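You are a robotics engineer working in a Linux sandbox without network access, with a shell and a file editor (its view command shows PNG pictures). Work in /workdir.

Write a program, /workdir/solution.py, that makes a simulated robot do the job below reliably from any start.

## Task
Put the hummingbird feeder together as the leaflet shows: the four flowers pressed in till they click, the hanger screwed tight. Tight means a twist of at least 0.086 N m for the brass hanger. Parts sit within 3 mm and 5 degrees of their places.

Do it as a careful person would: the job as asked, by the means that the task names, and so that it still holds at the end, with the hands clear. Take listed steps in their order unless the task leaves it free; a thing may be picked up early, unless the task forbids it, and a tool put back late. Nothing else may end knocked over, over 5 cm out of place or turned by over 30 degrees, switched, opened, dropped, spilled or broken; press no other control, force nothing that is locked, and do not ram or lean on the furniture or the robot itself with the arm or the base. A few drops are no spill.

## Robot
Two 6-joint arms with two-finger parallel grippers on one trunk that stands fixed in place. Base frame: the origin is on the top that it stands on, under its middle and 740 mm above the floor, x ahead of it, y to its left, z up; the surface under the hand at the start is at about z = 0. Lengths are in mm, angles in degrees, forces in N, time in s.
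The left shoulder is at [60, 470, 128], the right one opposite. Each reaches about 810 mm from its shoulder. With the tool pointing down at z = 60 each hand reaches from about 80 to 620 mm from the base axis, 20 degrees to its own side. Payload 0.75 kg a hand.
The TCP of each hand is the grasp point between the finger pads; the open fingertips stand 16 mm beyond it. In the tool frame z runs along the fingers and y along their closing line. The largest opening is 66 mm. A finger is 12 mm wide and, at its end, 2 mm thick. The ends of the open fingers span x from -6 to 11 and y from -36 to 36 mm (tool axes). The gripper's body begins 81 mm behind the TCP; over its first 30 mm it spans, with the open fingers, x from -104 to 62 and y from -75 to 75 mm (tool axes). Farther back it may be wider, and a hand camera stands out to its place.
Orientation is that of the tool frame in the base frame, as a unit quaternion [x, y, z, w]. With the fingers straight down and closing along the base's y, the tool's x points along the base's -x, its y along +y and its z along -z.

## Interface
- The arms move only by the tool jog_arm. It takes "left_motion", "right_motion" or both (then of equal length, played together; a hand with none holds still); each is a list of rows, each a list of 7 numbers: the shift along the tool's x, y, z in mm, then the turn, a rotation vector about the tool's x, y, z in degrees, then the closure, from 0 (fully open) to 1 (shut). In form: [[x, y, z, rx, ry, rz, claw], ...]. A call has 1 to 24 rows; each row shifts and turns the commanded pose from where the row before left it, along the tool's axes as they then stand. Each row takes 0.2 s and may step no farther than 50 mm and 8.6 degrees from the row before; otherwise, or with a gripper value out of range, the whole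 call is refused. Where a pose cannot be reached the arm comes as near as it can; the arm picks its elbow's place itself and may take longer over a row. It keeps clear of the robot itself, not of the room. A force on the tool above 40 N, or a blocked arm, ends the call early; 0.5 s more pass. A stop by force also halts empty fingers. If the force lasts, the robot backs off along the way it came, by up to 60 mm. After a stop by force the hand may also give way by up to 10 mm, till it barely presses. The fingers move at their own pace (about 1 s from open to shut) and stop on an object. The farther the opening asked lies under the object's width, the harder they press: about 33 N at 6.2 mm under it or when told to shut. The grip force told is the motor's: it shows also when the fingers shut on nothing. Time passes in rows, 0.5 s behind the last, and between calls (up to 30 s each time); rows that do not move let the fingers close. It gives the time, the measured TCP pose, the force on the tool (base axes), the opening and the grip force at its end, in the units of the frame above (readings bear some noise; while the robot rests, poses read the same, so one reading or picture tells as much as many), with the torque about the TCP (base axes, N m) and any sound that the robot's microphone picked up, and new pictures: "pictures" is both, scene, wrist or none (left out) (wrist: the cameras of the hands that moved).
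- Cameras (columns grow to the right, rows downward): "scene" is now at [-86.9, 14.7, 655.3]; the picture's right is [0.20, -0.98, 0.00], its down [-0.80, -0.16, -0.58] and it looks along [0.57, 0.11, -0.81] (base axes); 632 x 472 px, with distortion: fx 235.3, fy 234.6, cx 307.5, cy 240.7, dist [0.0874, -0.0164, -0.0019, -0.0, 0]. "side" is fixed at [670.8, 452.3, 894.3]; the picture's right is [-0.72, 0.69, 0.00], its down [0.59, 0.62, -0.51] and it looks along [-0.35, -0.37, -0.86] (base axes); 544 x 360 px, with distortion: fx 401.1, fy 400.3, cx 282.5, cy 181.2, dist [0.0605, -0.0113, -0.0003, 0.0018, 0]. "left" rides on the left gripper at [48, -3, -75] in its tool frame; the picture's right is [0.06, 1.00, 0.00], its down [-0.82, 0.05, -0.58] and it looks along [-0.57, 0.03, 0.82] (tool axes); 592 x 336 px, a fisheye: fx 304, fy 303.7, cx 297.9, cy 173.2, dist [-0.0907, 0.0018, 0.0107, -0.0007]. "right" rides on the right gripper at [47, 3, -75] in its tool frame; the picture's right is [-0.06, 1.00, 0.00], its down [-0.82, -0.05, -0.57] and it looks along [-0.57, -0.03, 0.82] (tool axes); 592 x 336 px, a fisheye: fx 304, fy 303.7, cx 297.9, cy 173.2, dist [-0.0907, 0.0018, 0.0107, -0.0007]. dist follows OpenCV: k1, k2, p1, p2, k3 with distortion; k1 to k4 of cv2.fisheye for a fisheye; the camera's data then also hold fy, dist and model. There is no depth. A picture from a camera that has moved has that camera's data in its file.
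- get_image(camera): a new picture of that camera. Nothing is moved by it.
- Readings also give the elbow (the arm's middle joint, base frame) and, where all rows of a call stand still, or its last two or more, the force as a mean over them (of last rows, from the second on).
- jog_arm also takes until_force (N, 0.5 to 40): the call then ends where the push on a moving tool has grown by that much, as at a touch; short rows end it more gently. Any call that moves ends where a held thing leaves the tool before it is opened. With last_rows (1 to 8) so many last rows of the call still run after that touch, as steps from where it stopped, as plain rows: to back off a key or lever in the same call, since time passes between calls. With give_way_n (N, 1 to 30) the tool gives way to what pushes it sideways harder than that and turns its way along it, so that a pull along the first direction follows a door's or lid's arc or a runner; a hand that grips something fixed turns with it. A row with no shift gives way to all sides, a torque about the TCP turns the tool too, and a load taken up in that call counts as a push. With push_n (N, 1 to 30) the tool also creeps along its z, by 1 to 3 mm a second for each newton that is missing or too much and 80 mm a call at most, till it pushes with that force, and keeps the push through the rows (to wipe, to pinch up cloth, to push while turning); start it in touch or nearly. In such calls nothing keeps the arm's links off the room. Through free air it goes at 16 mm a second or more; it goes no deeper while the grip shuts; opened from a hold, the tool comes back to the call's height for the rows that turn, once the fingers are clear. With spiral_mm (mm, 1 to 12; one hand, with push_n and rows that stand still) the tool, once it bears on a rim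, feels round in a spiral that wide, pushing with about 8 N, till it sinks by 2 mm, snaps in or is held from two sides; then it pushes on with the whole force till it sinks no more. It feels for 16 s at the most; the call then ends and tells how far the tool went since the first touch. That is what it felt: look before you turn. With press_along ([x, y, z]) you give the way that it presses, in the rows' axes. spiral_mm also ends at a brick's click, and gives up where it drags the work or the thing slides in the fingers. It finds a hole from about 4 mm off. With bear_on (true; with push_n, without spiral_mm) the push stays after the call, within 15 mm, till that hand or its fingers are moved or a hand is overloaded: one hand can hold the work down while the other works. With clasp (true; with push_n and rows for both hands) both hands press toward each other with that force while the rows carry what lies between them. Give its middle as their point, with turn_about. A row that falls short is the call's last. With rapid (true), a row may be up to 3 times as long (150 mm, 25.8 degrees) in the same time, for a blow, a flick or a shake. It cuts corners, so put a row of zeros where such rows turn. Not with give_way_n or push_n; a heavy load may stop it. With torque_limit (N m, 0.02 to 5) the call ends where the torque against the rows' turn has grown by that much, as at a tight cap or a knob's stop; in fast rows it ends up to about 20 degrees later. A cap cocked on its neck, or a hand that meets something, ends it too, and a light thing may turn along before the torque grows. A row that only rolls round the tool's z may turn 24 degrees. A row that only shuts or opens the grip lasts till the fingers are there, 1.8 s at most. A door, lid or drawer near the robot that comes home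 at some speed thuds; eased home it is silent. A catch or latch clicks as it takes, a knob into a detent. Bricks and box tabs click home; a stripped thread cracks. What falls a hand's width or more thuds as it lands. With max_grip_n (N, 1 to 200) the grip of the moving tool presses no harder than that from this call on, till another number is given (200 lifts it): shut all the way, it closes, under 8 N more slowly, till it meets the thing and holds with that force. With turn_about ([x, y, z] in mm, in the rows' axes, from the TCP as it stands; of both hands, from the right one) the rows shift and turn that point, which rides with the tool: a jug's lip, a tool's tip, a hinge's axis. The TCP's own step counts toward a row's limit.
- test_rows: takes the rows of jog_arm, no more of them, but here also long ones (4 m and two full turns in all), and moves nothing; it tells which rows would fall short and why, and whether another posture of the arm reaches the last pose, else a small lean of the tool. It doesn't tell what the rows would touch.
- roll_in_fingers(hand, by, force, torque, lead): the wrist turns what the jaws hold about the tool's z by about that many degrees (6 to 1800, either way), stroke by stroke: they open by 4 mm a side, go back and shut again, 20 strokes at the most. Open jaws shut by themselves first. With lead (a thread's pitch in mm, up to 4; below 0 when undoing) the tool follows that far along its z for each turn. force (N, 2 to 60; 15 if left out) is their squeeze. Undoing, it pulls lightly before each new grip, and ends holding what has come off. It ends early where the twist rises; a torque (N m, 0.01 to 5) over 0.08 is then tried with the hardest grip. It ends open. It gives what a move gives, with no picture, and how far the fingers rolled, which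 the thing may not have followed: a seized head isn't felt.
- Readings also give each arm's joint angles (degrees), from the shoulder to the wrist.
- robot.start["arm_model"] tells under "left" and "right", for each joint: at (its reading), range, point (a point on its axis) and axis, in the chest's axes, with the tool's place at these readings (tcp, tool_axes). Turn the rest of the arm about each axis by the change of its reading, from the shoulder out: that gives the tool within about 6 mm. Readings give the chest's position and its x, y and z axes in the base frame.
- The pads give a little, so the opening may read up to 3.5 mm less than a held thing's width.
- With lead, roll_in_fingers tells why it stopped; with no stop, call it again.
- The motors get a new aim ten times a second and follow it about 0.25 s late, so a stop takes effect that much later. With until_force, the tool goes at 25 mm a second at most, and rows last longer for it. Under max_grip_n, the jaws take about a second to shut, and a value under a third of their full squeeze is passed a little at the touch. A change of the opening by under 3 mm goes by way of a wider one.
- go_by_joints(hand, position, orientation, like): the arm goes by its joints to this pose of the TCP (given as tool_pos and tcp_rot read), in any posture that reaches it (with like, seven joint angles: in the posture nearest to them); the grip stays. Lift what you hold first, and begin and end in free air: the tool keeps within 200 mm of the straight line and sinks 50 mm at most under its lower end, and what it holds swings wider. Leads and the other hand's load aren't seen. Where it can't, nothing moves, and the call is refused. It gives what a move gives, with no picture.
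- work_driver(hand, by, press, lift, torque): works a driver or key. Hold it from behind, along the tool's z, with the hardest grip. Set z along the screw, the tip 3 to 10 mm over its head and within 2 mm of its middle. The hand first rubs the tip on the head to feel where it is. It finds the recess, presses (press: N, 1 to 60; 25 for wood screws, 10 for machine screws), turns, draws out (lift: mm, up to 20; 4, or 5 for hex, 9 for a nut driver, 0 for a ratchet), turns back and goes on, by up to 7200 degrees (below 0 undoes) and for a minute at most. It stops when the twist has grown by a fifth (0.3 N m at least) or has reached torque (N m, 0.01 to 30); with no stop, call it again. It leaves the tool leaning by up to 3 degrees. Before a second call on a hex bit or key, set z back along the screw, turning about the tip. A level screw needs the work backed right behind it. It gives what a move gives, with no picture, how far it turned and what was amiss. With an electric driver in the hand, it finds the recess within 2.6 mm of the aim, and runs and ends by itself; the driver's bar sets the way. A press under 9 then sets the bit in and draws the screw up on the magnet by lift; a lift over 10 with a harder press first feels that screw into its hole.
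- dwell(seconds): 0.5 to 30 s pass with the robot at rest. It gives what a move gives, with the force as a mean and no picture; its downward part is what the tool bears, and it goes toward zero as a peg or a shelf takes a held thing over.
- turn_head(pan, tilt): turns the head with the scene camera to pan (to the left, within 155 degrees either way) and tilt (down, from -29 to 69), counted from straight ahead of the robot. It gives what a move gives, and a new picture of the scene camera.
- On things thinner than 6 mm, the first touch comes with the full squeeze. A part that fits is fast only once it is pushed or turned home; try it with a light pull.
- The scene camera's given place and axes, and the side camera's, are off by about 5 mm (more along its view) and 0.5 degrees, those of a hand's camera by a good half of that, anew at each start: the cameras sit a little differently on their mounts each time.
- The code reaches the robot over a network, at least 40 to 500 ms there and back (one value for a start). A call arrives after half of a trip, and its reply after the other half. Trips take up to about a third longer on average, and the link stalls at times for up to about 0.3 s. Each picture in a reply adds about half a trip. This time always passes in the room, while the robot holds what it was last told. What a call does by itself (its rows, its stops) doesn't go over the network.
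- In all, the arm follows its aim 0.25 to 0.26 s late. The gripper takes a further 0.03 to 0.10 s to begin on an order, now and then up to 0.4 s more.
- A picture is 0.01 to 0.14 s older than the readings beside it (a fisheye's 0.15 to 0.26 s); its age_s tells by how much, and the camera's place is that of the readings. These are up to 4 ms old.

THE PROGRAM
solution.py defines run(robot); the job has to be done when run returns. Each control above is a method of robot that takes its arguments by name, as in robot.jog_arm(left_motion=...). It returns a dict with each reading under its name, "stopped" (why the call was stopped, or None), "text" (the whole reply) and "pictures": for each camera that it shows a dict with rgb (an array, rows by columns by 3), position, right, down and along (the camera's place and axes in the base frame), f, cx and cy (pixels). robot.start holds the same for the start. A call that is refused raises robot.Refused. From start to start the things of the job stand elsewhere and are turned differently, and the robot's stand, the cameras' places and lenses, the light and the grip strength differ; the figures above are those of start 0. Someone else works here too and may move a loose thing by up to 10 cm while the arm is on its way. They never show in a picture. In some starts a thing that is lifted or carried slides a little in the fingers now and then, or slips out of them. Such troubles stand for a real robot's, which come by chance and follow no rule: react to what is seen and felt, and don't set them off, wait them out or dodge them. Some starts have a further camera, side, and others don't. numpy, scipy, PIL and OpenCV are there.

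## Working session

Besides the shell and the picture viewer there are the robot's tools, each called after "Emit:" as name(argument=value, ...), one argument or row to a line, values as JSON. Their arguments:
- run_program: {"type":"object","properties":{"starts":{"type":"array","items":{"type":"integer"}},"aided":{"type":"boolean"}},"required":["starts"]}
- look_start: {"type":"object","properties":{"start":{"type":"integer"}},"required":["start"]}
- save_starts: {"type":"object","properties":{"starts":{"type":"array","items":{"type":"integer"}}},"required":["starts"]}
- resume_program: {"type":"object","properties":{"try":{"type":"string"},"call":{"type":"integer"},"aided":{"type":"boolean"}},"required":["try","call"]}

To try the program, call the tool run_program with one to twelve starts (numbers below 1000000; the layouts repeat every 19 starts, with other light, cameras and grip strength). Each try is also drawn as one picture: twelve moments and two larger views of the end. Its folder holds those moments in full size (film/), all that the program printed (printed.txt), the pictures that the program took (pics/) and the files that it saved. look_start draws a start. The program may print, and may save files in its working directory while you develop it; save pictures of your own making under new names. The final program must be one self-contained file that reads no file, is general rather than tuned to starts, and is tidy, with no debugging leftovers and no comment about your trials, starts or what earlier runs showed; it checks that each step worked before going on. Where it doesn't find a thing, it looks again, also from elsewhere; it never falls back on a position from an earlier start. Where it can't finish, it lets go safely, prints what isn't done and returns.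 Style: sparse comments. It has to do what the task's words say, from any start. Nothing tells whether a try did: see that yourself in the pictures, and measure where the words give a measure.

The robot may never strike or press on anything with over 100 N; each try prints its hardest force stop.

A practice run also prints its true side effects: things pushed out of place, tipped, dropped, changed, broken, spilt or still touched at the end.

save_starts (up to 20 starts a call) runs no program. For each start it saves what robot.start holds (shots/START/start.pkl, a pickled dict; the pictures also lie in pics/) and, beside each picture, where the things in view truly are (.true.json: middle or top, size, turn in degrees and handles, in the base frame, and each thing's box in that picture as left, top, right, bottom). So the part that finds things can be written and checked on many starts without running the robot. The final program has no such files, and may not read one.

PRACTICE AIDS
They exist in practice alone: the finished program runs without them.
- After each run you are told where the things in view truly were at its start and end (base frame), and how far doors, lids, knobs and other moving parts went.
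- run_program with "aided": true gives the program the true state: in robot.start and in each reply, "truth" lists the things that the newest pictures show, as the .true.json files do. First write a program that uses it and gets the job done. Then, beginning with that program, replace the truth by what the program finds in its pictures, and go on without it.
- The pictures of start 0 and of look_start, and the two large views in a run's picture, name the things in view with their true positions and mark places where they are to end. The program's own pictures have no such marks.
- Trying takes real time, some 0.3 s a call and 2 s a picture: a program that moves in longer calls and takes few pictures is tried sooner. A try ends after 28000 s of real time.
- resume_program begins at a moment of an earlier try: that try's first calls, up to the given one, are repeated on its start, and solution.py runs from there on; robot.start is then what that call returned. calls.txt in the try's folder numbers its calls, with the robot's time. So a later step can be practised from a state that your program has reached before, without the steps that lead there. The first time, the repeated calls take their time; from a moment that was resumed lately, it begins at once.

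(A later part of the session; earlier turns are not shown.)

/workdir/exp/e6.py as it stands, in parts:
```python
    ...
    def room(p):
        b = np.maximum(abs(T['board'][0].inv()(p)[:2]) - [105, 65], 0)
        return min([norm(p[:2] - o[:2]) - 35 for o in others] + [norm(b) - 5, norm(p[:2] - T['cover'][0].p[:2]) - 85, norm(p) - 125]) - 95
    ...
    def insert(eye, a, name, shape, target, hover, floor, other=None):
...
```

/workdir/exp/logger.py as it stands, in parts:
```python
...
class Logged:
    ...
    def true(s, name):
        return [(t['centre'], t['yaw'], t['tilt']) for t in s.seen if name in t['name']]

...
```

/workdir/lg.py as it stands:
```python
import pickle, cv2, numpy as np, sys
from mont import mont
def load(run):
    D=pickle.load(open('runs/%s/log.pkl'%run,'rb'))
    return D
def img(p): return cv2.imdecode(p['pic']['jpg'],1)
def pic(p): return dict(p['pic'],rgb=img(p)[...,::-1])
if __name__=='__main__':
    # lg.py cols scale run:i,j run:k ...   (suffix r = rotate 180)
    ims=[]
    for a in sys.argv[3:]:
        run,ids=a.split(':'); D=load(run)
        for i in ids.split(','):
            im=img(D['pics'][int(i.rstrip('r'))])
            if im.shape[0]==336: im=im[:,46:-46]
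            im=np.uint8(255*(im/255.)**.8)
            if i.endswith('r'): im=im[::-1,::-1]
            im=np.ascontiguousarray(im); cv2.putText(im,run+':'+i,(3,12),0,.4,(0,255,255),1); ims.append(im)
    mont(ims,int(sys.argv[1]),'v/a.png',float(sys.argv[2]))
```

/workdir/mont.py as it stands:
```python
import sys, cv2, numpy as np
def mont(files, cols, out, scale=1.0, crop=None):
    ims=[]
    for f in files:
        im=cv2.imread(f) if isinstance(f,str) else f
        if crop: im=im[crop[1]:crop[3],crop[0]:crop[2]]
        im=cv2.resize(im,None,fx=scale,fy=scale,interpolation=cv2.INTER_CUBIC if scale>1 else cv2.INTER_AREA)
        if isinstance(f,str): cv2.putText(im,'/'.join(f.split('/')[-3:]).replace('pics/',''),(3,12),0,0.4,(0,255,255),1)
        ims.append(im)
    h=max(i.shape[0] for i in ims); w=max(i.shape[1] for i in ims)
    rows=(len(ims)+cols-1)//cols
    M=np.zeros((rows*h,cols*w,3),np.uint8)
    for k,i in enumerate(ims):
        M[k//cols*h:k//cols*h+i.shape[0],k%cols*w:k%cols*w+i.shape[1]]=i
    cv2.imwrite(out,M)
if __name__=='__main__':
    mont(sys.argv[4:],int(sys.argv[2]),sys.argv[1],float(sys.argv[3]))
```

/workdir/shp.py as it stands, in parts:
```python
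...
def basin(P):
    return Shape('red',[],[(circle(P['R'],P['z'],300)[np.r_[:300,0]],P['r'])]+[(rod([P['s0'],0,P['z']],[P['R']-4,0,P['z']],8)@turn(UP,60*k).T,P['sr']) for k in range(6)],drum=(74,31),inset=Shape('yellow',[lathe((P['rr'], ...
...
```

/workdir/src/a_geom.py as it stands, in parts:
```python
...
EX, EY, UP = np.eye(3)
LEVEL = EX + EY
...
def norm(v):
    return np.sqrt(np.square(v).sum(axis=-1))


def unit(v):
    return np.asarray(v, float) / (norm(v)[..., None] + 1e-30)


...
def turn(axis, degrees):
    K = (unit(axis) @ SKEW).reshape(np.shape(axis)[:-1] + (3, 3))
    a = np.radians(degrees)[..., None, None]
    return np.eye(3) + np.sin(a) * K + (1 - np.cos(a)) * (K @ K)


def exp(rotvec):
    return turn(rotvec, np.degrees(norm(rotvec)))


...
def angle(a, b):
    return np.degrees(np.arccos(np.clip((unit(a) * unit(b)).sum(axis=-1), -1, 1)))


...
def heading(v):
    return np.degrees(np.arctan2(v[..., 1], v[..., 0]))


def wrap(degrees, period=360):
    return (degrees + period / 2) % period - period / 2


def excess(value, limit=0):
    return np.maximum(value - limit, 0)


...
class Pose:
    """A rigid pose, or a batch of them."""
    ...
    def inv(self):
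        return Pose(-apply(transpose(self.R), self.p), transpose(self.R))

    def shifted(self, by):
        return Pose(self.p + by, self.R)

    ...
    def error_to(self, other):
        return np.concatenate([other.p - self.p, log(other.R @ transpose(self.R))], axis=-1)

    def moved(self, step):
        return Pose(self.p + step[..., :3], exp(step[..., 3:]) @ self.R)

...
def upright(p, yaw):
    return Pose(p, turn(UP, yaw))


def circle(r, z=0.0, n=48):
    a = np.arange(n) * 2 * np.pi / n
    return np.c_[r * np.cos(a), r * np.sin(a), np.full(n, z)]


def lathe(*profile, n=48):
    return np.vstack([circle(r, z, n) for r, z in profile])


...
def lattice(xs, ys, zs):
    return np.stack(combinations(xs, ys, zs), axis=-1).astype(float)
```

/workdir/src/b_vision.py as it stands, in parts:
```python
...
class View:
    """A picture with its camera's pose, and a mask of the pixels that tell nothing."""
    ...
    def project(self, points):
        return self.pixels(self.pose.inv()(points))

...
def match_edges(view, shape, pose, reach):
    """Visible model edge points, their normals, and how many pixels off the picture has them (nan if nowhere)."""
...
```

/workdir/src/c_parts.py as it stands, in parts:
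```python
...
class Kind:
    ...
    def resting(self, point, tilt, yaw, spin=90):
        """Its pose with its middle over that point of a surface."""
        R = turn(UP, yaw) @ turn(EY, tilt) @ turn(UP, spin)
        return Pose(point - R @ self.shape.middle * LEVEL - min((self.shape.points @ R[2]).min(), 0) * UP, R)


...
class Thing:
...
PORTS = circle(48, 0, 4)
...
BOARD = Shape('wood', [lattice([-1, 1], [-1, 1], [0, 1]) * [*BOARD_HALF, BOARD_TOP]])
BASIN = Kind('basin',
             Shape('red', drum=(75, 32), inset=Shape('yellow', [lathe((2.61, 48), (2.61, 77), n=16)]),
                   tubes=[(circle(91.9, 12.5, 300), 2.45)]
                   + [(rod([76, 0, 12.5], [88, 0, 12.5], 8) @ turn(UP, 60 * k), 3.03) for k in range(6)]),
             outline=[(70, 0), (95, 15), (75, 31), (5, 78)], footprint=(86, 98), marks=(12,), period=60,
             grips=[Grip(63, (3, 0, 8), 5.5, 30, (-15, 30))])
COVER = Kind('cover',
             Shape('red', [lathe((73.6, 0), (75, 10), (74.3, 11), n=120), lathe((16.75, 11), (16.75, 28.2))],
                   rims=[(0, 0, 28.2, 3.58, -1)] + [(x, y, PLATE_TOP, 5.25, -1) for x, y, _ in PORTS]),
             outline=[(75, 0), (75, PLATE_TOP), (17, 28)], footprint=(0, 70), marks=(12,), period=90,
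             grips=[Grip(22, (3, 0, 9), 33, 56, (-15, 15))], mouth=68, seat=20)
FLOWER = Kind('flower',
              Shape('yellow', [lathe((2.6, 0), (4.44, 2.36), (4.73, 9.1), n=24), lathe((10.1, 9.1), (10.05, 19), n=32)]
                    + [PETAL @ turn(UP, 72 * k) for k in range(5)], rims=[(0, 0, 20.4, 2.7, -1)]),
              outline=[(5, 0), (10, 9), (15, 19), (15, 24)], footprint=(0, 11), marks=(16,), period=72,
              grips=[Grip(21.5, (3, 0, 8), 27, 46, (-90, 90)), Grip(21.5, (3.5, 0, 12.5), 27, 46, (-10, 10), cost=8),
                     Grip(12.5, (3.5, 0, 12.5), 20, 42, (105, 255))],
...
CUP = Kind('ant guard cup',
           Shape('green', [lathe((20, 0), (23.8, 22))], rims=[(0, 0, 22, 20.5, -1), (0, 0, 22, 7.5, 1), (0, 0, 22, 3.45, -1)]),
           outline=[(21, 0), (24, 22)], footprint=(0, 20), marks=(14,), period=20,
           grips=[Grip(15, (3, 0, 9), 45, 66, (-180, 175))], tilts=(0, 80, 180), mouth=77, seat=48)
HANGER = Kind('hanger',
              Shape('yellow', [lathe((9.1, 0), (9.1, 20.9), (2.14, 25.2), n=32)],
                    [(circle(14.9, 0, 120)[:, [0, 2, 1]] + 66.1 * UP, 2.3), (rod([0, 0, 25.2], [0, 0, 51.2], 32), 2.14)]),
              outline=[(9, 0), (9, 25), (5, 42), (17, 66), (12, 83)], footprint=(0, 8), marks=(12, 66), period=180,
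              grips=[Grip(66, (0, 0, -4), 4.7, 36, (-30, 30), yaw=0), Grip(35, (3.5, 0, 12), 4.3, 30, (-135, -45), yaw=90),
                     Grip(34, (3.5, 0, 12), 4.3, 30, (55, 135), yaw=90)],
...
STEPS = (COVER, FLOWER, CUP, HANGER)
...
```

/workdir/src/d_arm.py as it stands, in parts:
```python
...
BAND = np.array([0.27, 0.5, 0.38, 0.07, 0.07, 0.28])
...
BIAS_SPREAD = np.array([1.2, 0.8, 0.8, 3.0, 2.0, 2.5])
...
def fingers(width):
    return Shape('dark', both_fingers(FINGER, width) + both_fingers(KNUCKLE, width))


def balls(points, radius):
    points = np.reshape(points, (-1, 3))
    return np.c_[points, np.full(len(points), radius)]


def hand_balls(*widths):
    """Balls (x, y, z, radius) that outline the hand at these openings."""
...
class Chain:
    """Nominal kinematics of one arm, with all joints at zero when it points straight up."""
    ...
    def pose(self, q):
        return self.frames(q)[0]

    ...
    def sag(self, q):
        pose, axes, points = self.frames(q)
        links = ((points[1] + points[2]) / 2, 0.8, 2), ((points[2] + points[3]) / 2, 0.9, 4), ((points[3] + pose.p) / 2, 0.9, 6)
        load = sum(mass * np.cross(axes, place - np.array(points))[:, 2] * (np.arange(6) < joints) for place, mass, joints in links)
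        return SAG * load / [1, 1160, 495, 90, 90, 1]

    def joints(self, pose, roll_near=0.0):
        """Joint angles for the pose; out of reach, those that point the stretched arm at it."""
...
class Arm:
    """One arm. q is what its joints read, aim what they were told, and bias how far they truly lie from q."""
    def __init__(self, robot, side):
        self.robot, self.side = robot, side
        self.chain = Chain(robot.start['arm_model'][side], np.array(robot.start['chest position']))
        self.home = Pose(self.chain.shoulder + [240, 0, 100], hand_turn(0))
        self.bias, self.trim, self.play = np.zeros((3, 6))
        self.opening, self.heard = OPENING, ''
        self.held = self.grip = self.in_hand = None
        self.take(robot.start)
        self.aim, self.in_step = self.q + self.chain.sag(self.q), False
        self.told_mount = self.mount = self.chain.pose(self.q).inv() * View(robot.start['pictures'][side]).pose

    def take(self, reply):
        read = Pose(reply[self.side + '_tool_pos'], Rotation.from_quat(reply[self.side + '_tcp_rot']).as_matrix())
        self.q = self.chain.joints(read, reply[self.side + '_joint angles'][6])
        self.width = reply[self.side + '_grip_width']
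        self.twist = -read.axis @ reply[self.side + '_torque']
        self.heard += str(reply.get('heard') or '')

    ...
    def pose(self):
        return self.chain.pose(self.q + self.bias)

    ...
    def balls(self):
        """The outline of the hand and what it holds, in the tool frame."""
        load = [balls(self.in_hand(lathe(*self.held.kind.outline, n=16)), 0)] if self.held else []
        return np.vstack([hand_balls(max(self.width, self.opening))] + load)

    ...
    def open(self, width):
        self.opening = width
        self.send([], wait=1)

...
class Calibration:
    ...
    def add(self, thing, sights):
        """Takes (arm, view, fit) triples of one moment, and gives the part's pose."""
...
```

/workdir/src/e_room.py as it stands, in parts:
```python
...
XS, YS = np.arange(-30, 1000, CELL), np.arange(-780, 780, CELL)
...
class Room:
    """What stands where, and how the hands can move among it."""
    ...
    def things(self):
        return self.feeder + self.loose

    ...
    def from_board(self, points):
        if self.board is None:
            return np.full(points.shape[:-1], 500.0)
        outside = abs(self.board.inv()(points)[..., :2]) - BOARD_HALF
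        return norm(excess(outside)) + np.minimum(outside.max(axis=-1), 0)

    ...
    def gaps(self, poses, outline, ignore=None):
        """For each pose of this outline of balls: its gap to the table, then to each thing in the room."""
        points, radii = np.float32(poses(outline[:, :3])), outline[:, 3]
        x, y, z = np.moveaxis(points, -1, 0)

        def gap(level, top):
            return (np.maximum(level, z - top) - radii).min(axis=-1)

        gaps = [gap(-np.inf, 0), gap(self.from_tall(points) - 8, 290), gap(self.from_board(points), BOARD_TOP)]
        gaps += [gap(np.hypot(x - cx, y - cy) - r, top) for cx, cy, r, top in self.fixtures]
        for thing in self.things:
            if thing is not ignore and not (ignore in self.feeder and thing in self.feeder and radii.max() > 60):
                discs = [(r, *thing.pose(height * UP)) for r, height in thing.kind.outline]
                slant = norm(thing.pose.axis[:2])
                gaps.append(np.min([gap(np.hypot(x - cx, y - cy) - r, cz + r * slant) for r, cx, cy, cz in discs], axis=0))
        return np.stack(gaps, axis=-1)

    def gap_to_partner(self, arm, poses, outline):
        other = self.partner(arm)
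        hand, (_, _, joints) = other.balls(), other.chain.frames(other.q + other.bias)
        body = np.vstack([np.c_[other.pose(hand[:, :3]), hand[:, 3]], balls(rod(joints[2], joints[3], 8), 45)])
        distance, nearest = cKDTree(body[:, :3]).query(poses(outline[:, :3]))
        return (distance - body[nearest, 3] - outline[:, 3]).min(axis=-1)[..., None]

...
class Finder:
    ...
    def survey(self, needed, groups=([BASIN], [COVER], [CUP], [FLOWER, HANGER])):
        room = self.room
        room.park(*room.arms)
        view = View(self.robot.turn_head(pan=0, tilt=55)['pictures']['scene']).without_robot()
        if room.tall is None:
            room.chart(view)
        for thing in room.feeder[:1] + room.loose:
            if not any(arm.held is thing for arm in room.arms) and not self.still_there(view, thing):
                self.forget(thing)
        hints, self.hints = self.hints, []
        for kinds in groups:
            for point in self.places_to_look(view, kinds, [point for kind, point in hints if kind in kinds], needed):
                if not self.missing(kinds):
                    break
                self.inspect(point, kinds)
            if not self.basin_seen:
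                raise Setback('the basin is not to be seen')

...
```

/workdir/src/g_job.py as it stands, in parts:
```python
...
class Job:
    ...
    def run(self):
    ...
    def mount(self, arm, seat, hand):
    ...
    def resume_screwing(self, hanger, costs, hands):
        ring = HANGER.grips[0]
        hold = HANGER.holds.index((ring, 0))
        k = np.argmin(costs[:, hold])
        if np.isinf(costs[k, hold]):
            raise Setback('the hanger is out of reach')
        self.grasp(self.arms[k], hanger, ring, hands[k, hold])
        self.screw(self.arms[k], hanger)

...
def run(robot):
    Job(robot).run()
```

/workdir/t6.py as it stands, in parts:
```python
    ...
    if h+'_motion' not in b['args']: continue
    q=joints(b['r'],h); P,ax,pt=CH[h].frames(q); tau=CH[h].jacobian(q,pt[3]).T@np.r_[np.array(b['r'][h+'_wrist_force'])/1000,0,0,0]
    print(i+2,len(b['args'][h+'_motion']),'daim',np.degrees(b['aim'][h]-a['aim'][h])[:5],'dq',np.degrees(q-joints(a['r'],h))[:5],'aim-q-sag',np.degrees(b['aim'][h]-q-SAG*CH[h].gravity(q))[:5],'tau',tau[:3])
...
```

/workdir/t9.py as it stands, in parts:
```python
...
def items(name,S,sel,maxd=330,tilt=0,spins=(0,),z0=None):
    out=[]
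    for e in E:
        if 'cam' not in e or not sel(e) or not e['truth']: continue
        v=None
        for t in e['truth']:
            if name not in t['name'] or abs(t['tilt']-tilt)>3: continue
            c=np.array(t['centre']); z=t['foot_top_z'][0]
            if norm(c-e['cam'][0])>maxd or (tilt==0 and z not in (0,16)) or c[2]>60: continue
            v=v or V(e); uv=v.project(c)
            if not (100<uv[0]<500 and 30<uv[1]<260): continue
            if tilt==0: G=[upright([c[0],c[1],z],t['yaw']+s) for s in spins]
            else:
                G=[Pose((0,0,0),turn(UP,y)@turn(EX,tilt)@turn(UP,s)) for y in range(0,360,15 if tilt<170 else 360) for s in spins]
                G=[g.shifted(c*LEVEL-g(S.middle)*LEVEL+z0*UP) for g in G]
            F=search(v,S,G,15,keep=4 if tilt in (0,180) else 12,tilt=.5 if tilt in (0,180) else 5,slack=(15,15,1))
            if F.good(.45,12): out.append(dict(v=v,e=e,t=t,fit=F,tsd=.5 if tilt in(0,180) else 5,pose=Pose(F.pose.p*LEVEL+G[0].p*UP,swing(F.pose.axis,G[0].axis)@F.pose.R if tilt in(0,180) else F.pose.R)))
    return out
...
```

```bash
cd /workdir; python3 - <<'E'
s=open('/workdir/src/e_room.py').read()
s=s.replace("if thing is not ignore and not (ignore in self.feeder and thing in self.feeder and radii.max() > 60):","if thing is not ignore and not (ignore in self.feeder and thing in self.feeder):")
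open('/workdir/src/e_room.py','w').write(s)
E
cat > dev.py <<'E'
import glob,pickle,json,sys,time
exec(compile(''.join(open(f).read() for f in sorted(glob.glob('/workdir/src/[a-z]_*.py'))),'/workdir/v/all.py','exec'))
open('/workdir/v/all.py','w').write(''.join(open(f).read() for f in sorted(glob.glob('/workdir/src/[a-z]_*.py'))))
np.set_printoptions(precision=2,suppress=True,linewidth=200)
from lg import load,img,pic
from mont import mont
KINDS={k.name.split()[-1]:k for k in (BASIN,)+STEPS}
def ev(a,b): return a.error_to(b)*[1,1,1,57.3,57.3,57.3]
def draw(v,shape,pose,size=300,box=None):
    X,D,off=(np.concatenate(x) for x in zip(*[match_edges(v,q,pose,2) for q in (shape,shape.inset) if q]))
    uv=v.project(pose(shape.points)); lo=np.maximum(uv.min(0)-8,0); hi=np.minimum(uv.max(0)+8,v.rgb.shape[1::-1]); c=(lo+hi)/2; w=max(20,(hi-lo).max())
    if box: c,w=np.array(box[:2]),box[2]
    s=size/w; M=np.array([[s,0,size/2-s*c[0]],[0,s,size/2-s*c[1]]])
    im=cv2.warpAffine(np.uint8(255*(np.clip(v.rgb[...,::-1],0,255)/255)**.8),M,(size,size),flags=cv2.INTER_CUBIC)
    for p,o in zip(v.project(pose(X)),off):
        cv2.circle(im,tuple(np.int32((M@np.r_[p,1])*16)),14,(0,255,0) if abs(o)<1 else (255,0,255),-1,cv2.LINE_AA,4)
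    return im
E
cat > mock.py <<'E'
# dev: crude kinematic stand-in for the robot, to shake out the job's logic
from dev import *
COL={BASIN:(190,50,50),COVER:(170,35,35),FLOWER:(215,180,50),CUP:(30,100,50),HANGER:(160,130,55)}
class Mock:
    class Refused(Exception): pass
    def __init__(s,n,slip=0,shove=0):
        s.rng=np.random.default_rng(n); st=pickle.load(open('shots/%d/start.pkl'%(n%19),'rb')); s.st=st; s.slip,s.shove=slip,shove
        T=json.load(open(glob.glob('shots/%d/pics/*scene.true.json'%(n%19))[0]))['things']; s.things=[]; s.leaf=Pose([690,200,0],turn(UP,-90)); s.clock=0; s.calls=s.npics=0
        for t in T:
            nm=t['name'].split()[-1]; c=np.array(t['centre'])*LEVEL
            if nm=='board': s.board=upright(c,t['yaw'])
            elif nm=='leaflet': s.leaf=upright(c,t['yaw'])
            elif nm in KINDS:
                k=KINDS[nm]; tilt=min(k.tilts,key=lambda x:abs(x-t['tilt'])); s.things.append(Thing(k,k.resting(c+(16 if t['foot_top_z'][0]>10 else 0)*UP,tilt,t['yaw']-(79 if 0<tilt<90 else 90))))
        s.basin=[t for t in s.things if t.kind is BASIN][0]; s.on=[s.basin]; s.turned=0
        s.A={}
        for h in ('left','right'):
            a=Arm.__new__(Arm); a.side=h; a.heard=''; a.chain=Chain(st['arm_model'][h],np.array(st['chest position'])); a.take(st)
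            a.mount=a.chain.pose(a.q).inv()*View(st['pictures'][h]).pose; a.bias=s.rng.normal(size=6)*BIAS_SPREAD*.8; a.aim=a.q+a.chain.sag(a.q)*1.1; a.cmd=a.chain.pose(a.aim); a.play=np.zeros(6); a.held=None; a.opening=66; a.twist=0; a.force=0
            a.cam=a.mount.moved(np.r_[s.rng.normal(size=3)*1.5,s.rng.normal(size=3)*.003]); s.A[h]=a
        s.room=Room(list(s.A.values())); s.room.board=s.board; s.room.loose=s.things
        L=s.leaf.inv()(lattice(XS,YS,0)); s.room.tall=np.float32(norm(excess(abs(L[:,:2]),np.array([210,96])))).reshape(len(XS),len(YS))+8
        s.start=dict(s.reply(),arm_model=st['arm_model'],pictures={h:s.picture(h) for h in s.A}); s.start['chest position']=st['chest position']; s.bad=set()
    def reply(s,stopped=None,text='',heard=None):
        r=dict(stopped=stopped,text=text,clock=s.clock,heard=heard); s.calls+=1
        for h,a in s.A.items():
            P=a.chain.pose(a.q); r.update({h+'_tool_pos':P.p.round(1),h+'_tcp_rot':Rotation.from_matrix(P.R).as_quat().round(3),h+'_joint angles':np.insert(a.q,2,0).round(1),h+'_grip_width':a.width,h+'_torque':np.array([0,0,a.twist+s.rng.normal()*.03]),h+'_wrist_force':np.array([0,0,a.force])})
        return r
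    def picture(s,h):
        s.npics+=1; p=dict(s.st['pictures'][h]); v=View(p)
        if h=='scene':
            R=turn(EY,55)@np.array([[0,0,1],[-1,0,0],[0,-1,0.]]); told=Pose([-87,0,655],R); v.pose=told.moved(np.array([3,-4,3,.005,-.004,.003]))
        else: a=s.A[h]; told=a.chain.pose(a.q)*a.mount; v.pose=a.pose*a.cam
        H,W=v.hidden.shape; im=np.zeros((H*2,W*2,3),np.uint8); im[:]=(140,155,175); items=[]
        def px(X): return np.int32(np.clip(v.project(X)*2+.5,-4000,4000)*8)
        def poly(X,c):
            if (v.pose.inv()(X)[:,2]>5).all(): cv2.fillConvexPoly(im,cv2.convexHull(px(X)),c,8,3)
        if h=='scene':
            for i in range(14):
                for j in range(9): poly(s.leaf([[-210+30*(i+u),-96+10*(j+w),30*(j+w)] for u in (0,1) for w in (0,1)]),[(230,230,220),(170,40,40),(215,180,50)][(i+2*j)%3])
        poly(s.board(BOARD.points),(190,140,95))
        def key(t): return (t not in s.on[:2] and not (t.kind in (BASIN,COVER) and t.pose.p[2]<5), t.kind is not BASIN, t.pose.p[2]>40, -norm(t.pose.p-v.pose.p))
        def shape(S,P,c):
            for hull in S.hulls: poly(P(hull),c)
            for line,r in S.tubes:
                X=P(line); side=unit(np.cross(np.gradient(X,axis=0),X-v.pose.p))*r
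                for k in range(0,len(X)-1,3): k2=min(k+3,len(X)-1); poly(np.array([X[k]+side[k],X[k]-side[k],X[k2]+side[k2],X[k2]-side[k2]]),c)
            if (P.inv()(v.pose.p))[2]>25:
                for x,y,z,r,o in S.rims: poly(P(circle(r,z)+[x,y,0]),c if o>0 else tuple(int(u*.55) for u in c))
        for t in sorted(s.things,key=key):
            S=t.kind.shape; shape(S,t.pose,COL[t.kind])
            if S.drum: poly(t.pose(lathe((73,0),(73,30))),(215,220,230))
            if t is s.on[-1 if len(s.on)<2 else 1]: poly(s.basin.pose(BASIN.shape.inset.points),COL[HANGER])
        for a in s.A.values(): shape(fingers(a.width),a.pose,(25,25,28))
        im=cv2.GaussianBlur(cv2.resize(im,(W,H),interpolation=cv2.INTER_AREA),(0,0),.6)+s.rng.normal(size=(H,W,1))
        p.update(rgb=np.uint8(np.clip(im,0,255)),position=told.p,right=told.R[:,0].round(4),down=told.R[:,1].round(4),along=told.R[:,2].round(4)); s.lastpic=p['rgb']; return p
    def get_image(s,camera): s.clock+=.4; return dict(pictures={camera:s.picture(camera)})
    def turn_head(s,pan,tilt): s.clock+=1; return dict(s.reply(),pictures={'scene':s.picture('scene')})
    def go_by_joints(s,hand,position,orientation,like):
        a=s.A[hand]; a.cmd=Pose(position,Rotation.from_quat(orientation).as_matrix()); s.step(a,a.chain.joints(a.cmd)); s.clock+=2; return s.reply()
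    def put(s,t,P):
        D=P*t.pose.inv()
        for u in (s.on if t is s.basin else [t]): u.pose=D*u.pose
    def mouth(s,t):
        k=t.kind
        if k is BASIN or (k is FLOWER and len(s.on)<2): return None,0
        pts=s.on[1].pose(PORTS) if k is FLOWER else s.basin.pose.p[None]; d=norm((pts-t.pose.p)*LEVEL); return pts[np.argmin(d)]*LEVEL,d.min()
    def step(s,a,aim):
        a.play=np.clip(a.play+aim-a.aim,-BAND*1.1,BAND*1.1); moved=abs(aim-a.aim)>1e-3; a.aim=aim
        a.q=aim-a.play-a.chain.sag(aim)*1.1; a.force=0; t=a.held; heard=None; a.wob=getattr(a,'wob',np.zeros(6))
        if moved.any(): a.wob=np.where(moved,s.rng.normal(size=6)*.04,a.wob); a.wob[4]=s.rng.normal()*.15
        a.q=a.q+a.wob
        if t:
            old=t.pose; s.put(t,a.pose*a.in_hand); m,d=s.mouth(t); k=t.kind; shift=np.zeros(3); inside=t in s.on[1:] or (m is not None and norm((old.p-m)*LEVEL)<3 and old.p[2]<k.mouth-.3)
            low=t.pose(k.shape.points)[:,2].min(); floor=t.pose.p[2]-low
            if m is not None and (d<14 or inside):
                if inside or d<(2.4 if k is FLOWER else 1.0):
                    floor=k.seat if k is not HANGER else max(70,74-s.turned/400)
                    if t.pose.p[2]<k.mouth-.3: shift=(m-t.pose.p)*LEVEL
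                else: floor=k.mouth
            shift[2]=max(0,floor-t.pose.p[2]); a.force=.7*shift[2]
            if shift.any(): a.q=a.chain.joints(a.pose.shifted(shift),a.q[5])-a.bias; s.put(t,a.pose*a.in_hand)
            if k is FLOWER and inside and a.force>6 and t not in s.on: s.on.append(t); heard='snap'
            if k is HANGER and inside:
                s.turned=max(0,s.turned-wrap(t.pose.yaw-old.yaw)); a.twist=.08+np.clip((s.turned-1600)*.0085,0,.25)
                if s.turned>100 and t not in s.on: s.on.append(t)
        o=hand_balls(a.width); s.room.loose=[u for u in s.things if u is not t and not (t is s.basin and u in s.on) and not (norm(u.pose(u.kind.grips[0].height*UP)-a.pose.p)<45 and a.opening>0 and u.kind in (HANGER,BASIN,COVER,CUP))]
        if t and not (m is not None and d<14): o=np.vstack([o,balls(a.in_hand(lathe(*t.kind.outline,n=16)),-1)])
        g=np.r_[s.room.gaps(a.pose,o),s.room.gap_to_partner(a,a.pose,o)]; names=['table','leaflet','board','pole']+['base']*4+[u.kind.name for u in s.room.loose]+['partner']
        if g.min()<-2 and (names[np.argmin(g)],s.calls//5) not in s.bad: s.bad.add((names[np.argmin(g)],s.calls//5)); print('   TOUCH',s.calls,a.side,names[np.argmin(g)],g.min().round(1),a.pose.p,t and t.kind.name)
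        return heard
    def drop(s,a,tumble=False):
        t,a.held=a.held,None; k=t.kind; m,d=s.mouth(t); P=t.pose
        if m is not None and d<2 and P.p[2]<k.mouth-1:
            t.pose=upright(m+(P.p[2] if k is HANGER else k.seat+(2 if k is FLOWER and t not in s.on else 0))*UP,P.yaw)
            if k in (COVER,CUP) and t not in s.on: s.on.append(t)
            return
        c=P(k.shape.middle)*LEVEL; tilt=0 if P.tilt<10 or len(k.tilts)==1 else 180 if P.tilt>125 and 180 in k.tilts else k.tilts[1]
        if tumble and len(k.tilts)>1: tilt=s.rng.choice(k.tilts); c=c+s.rng.normal(size=3)*LEVEL*20
        else: print('   put',k.name,'tilt %.0f low %.1f'%(P.tilt,P(k.shape.points)[:,2].min()),c)
        z=16 if s.room.from_board(c[None])[0]<0 else 32 if len(s.on)>1 and k is not BASIN and norm(c-s.basin.pose.p)<75 else 0
        s.put(t,k.resting(c+z*UP,tilt,(s.rng.random()*360 if tumble else heading(P.axis)) if tilt%180 else P.yaw-90))
    def jog_arm(s,left_motion=None,right_motion=None):
        a=s.A['left' if left_motion else 'right']; rows=np.array(left_motion or right_motion); heard=None; json.dumps(left_motion or right_motion)
        assert 1<=len(rows)<=24 and (norm(rows[:,:3])<=50).all() and ((norm(rows[:,3:6])<=8.6)|((abs(rows[:,:5]).max(1)==0)&(abs(rows[:,5])<=24))).all() and 0<=rows[0,6]<=1,rows
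        s.clock+=.8+.2*len(rows)
        for r in rows:
            o=66*(1-r[6])
            if o==0 and a.opening>0:
                a.width=0
                for t in s.things:
                    for g in t.kind.grips:
                        e=a.pose.inv()(t.pose(g.height*UP))-g.pinch; ax=(a.pose.inv()*t.pose).axis; lean=np.degrees(np.arctan2(ax[0],-ax[2]))
                        if not a.held and abs(e[0])<4.5 and abs(e[1])<8 and abs(e[2])<4 and min(abs(wrap(lean-l)) for gg,l in t.kind.holds if gg is g)<8:
                            a.held=t; a.width=g.width; a.in_hand=(a.pose.inv()*t.pose).shifted(-e*EY)
                            if not (t.kind is HANGER and s.turned): print('   grasp',a.side,t.kind.name,e,'lean %.0f world %.0f'%(lean,angle(a.pose.axis,-UP)),'q',a.q.round())
            elif o>0:
                if a.held: s.drop(a)
                a.width=o
            a.opening=o; a.cmd=a.cmd*Pose(r[:3],exp(np.radians(r[3:6]))); aim=a.chain.joints(a.cmd,a.aim[5])
            if not ((aim>a.chain.low-[0,0,2.9,0,0,0])&(aim<a.chain.high)).all(): a.cmd=a.chain.pose(a.aim); print('   LIMIT',aim); return s.reply(text='out of reach')
            heard=s.step(a,aim) or heard
            if a.held and a.held not in s.on[1:] and a.force==0 and r[:6].any() and s.rng.random()<s.slip:
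                if s.rng.random()<.4: print('   SLIP OUT',a.held.kind.name); s.drop(a,True); a.width=0; return s.reply(stopped='the held thing left the tool')
                print('   SLIDE'); P=Pose([3,0,8]); a.in_hand=P*Pose(s.rng.normal(size=3)*[1.5,0,1.5],turn(EY,s.rng.normal()*6))*P.inv()*a.in_hand
            if s.shove and not a.held:
                for t in s.things:
                    if t not in s.on[1:] and 70<norm(t.pose.p-a.pose.p)<150 and s.rng.random()<.01:
                        for _ in range(30):
                            d=turn(UP,s.rng.random()*360)@EX*70; s.room.loose=[u for u in s.things if u is not t and not (t is s.basin and u in s.on)]
                            if s.room.gaps(Pose(t.pose.p*LEVEL+d),balls(-200*UP,t.kind.radius))[1:].min()>10 and t.pose.p[2]<10: print('   SHOVE',t.kind.name); s.put(t,t.pose.shifted(d)); s.shove-=1; break
        return s.reply(heard=heard)
if __name__=='__main__':
    import traceback
    slip,shove=float(sys.argv[1]),int(sys.argv[2])
    for n in map(int,sys.argv[3:]):
        t0=time.time(); print('== start',n); m=Mock(n,slip,shove); J=Job(m)
        try: J.run()
        except Exception: traceback.print_exc(file=sys.stdout); cv2.imwrite('v/mock.png',m.lastpic[...,::-1])
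        print('== end',n,'on',len(m.on),'turned %.0f'%m.turned,'clock %.0f calls %d pics %d real %.0f'%(m.clock,m.calls,m.npics,time.time()-t0),'bias err',max(abs(a.bias-m.A[a.side].bias).max() for a in J.arms).round(2),flush=True)
E
export OMP_NUM_THREADS=1; timeout 550 python3 mock.py 0 0 1 2>&1 | cut -c1-220 | tail -50
```

```text
  return np.sqrt(np.square(v).sum(axis=-1))
/workdir/v/all.py:616: RuntimeWarning: invalid value encountered in scalar divide
  lift = angle(wrist, UP) - np.degrees(np.arccos(np.clip((a * a + d * d - b * b) / (2 * a * d), -1, 1))) - self.bend
== start 1
   grasp left basin [-0.75  0.34  0.51] lean 0 world 0 q [-54.  30.  77.   3.  72.  -1.]
   put basin tilt 1 low -0.0 [221.84  31.7    0.  ]
Setback: the basin is not where it was
   grasp left cover [-0.67  0.95  0.55] lean 0 world 0 q [ -7.  -7. 138.   3.  46. -36.]
Traceback (most recent call last):
  File "/workdir/mock.py", line 138, in <module>
    try: J.run()
         ~~~~~^^
  File "/workdir/v/all.py", line 1266, in run
    if not self.attempt(self.advance, self.remaining()[0]):
           ~~~~~~~~~~~~^^^^^^^^^^^^^^^^^^^^^^^^^^^^^^^^^^^
  File "/workdir/v/all.py", line 1281, in attempt
    action(*arguments)
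    ~~~~~~^^^^^^^^^^^^
  File "/workdir/v/all.py", line 1313, in advance
    self.mount(arm, target, hand)
    ~~~~~~~~~~^^^^^^^^^^^^^^^^^^^
  File "/workdir/v/all.py", line 1485, in mount
    self.enter(arm, anchor, on_anchor.shifted(depth * UP))
    ~~~~~~~~~~^^^^^^^^^^^^^^^^^^^^^^^^^^^^^^^^^^^^^^^^^^^^
  File "/workdir/v/all.py", line 1501, in enter
    self.line_up(arm, anchor, mouth.shifted(aside))
    ~~~~~~~~~~~~^^^^^^^^^^^^^^^^^^^^^^^^^^^^^^^^^^^
  File "/workdir/v/all.py", line 1522, in line_up
    arm.line(goal, 6)
    ~~~~~~~~^^^^^^^^^
  File "/workdir/v/all.py", line 716, in line
    self.follow(path, wait, learn)
    ~~~~~~~~~~~^^^^^^^^^^^^^^^^^^^
  File "/workdir/v/all.py", line 706, in follow
    self.send(aims, wait)
    ~~~~~~~~~^^^^^^^^^^^^
  File "/workdir/v/all.py", line 689, in send
    reply = self.robot.jog_arm(**{self.side + '_motion': rows[first:first + 24]})
  File "/workdir/mock.py", line 122, in jog_arm
    heard=s.step(a,aim) or heard
          ~~~~~~^^^^^^^
  File "/workdir/mock.py", line 89, in step
    g=np.r_[s.room.gaps(a.pose,o),s.room.gap_to_partner(a,a.pose,o)]; names=['table','leaflet','board','pole']+['base']*4+[u.kind.name for u in s.room.loose]+['partner']
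                                  ~~~~~~~~~~~~~~~~~~~~~^^^^^^^^^^^^
  File "/workdir/v/all.py", line 948, in gap_to_partner
    distance, nearest = cKDTree(body[:, :3]).query(poses(outline[:, :3]))
                        ~~~~~~~~~~~~~~~~~~~~~~~~~~^^^^^^^^^^^^^^^^^^^^^^^
  File "scipy/spatial/_ckdtree.pyx", line 794, in scipy.spatial._ckdtree.cKDTree.query
ValueError: 'x' must be finite, check for nan or inf values
== end 1 on 1 turned 0 clock 142 calls 54 pics 40 real 9 bias err 0.73
```

```bash
cd /workdir; ls; wc -l src/*.py solution.py
```

```text
__pycache__
an1.py
build.sh
dev.py
exp
kin.py
lg.py
mock.py
mont.py
obs.pkl
old
pics
plot.py
runs
shots
shp.py
solution.py
src
start0
summ.py
t1.py
t10.py
t2.py
t3.py
t4.py
t5.py
t6.py
t7.py
t8.py
t9.py
v
   145 src/a_geom.py
   275 src/b_vision.py
   109 src/c_parts.py
   294 src/d_arm.py
   294 src/e_room.py
   102 src/f_plan.py
   375 src/g_job.py
  1594 solution.py
  3188 total
```

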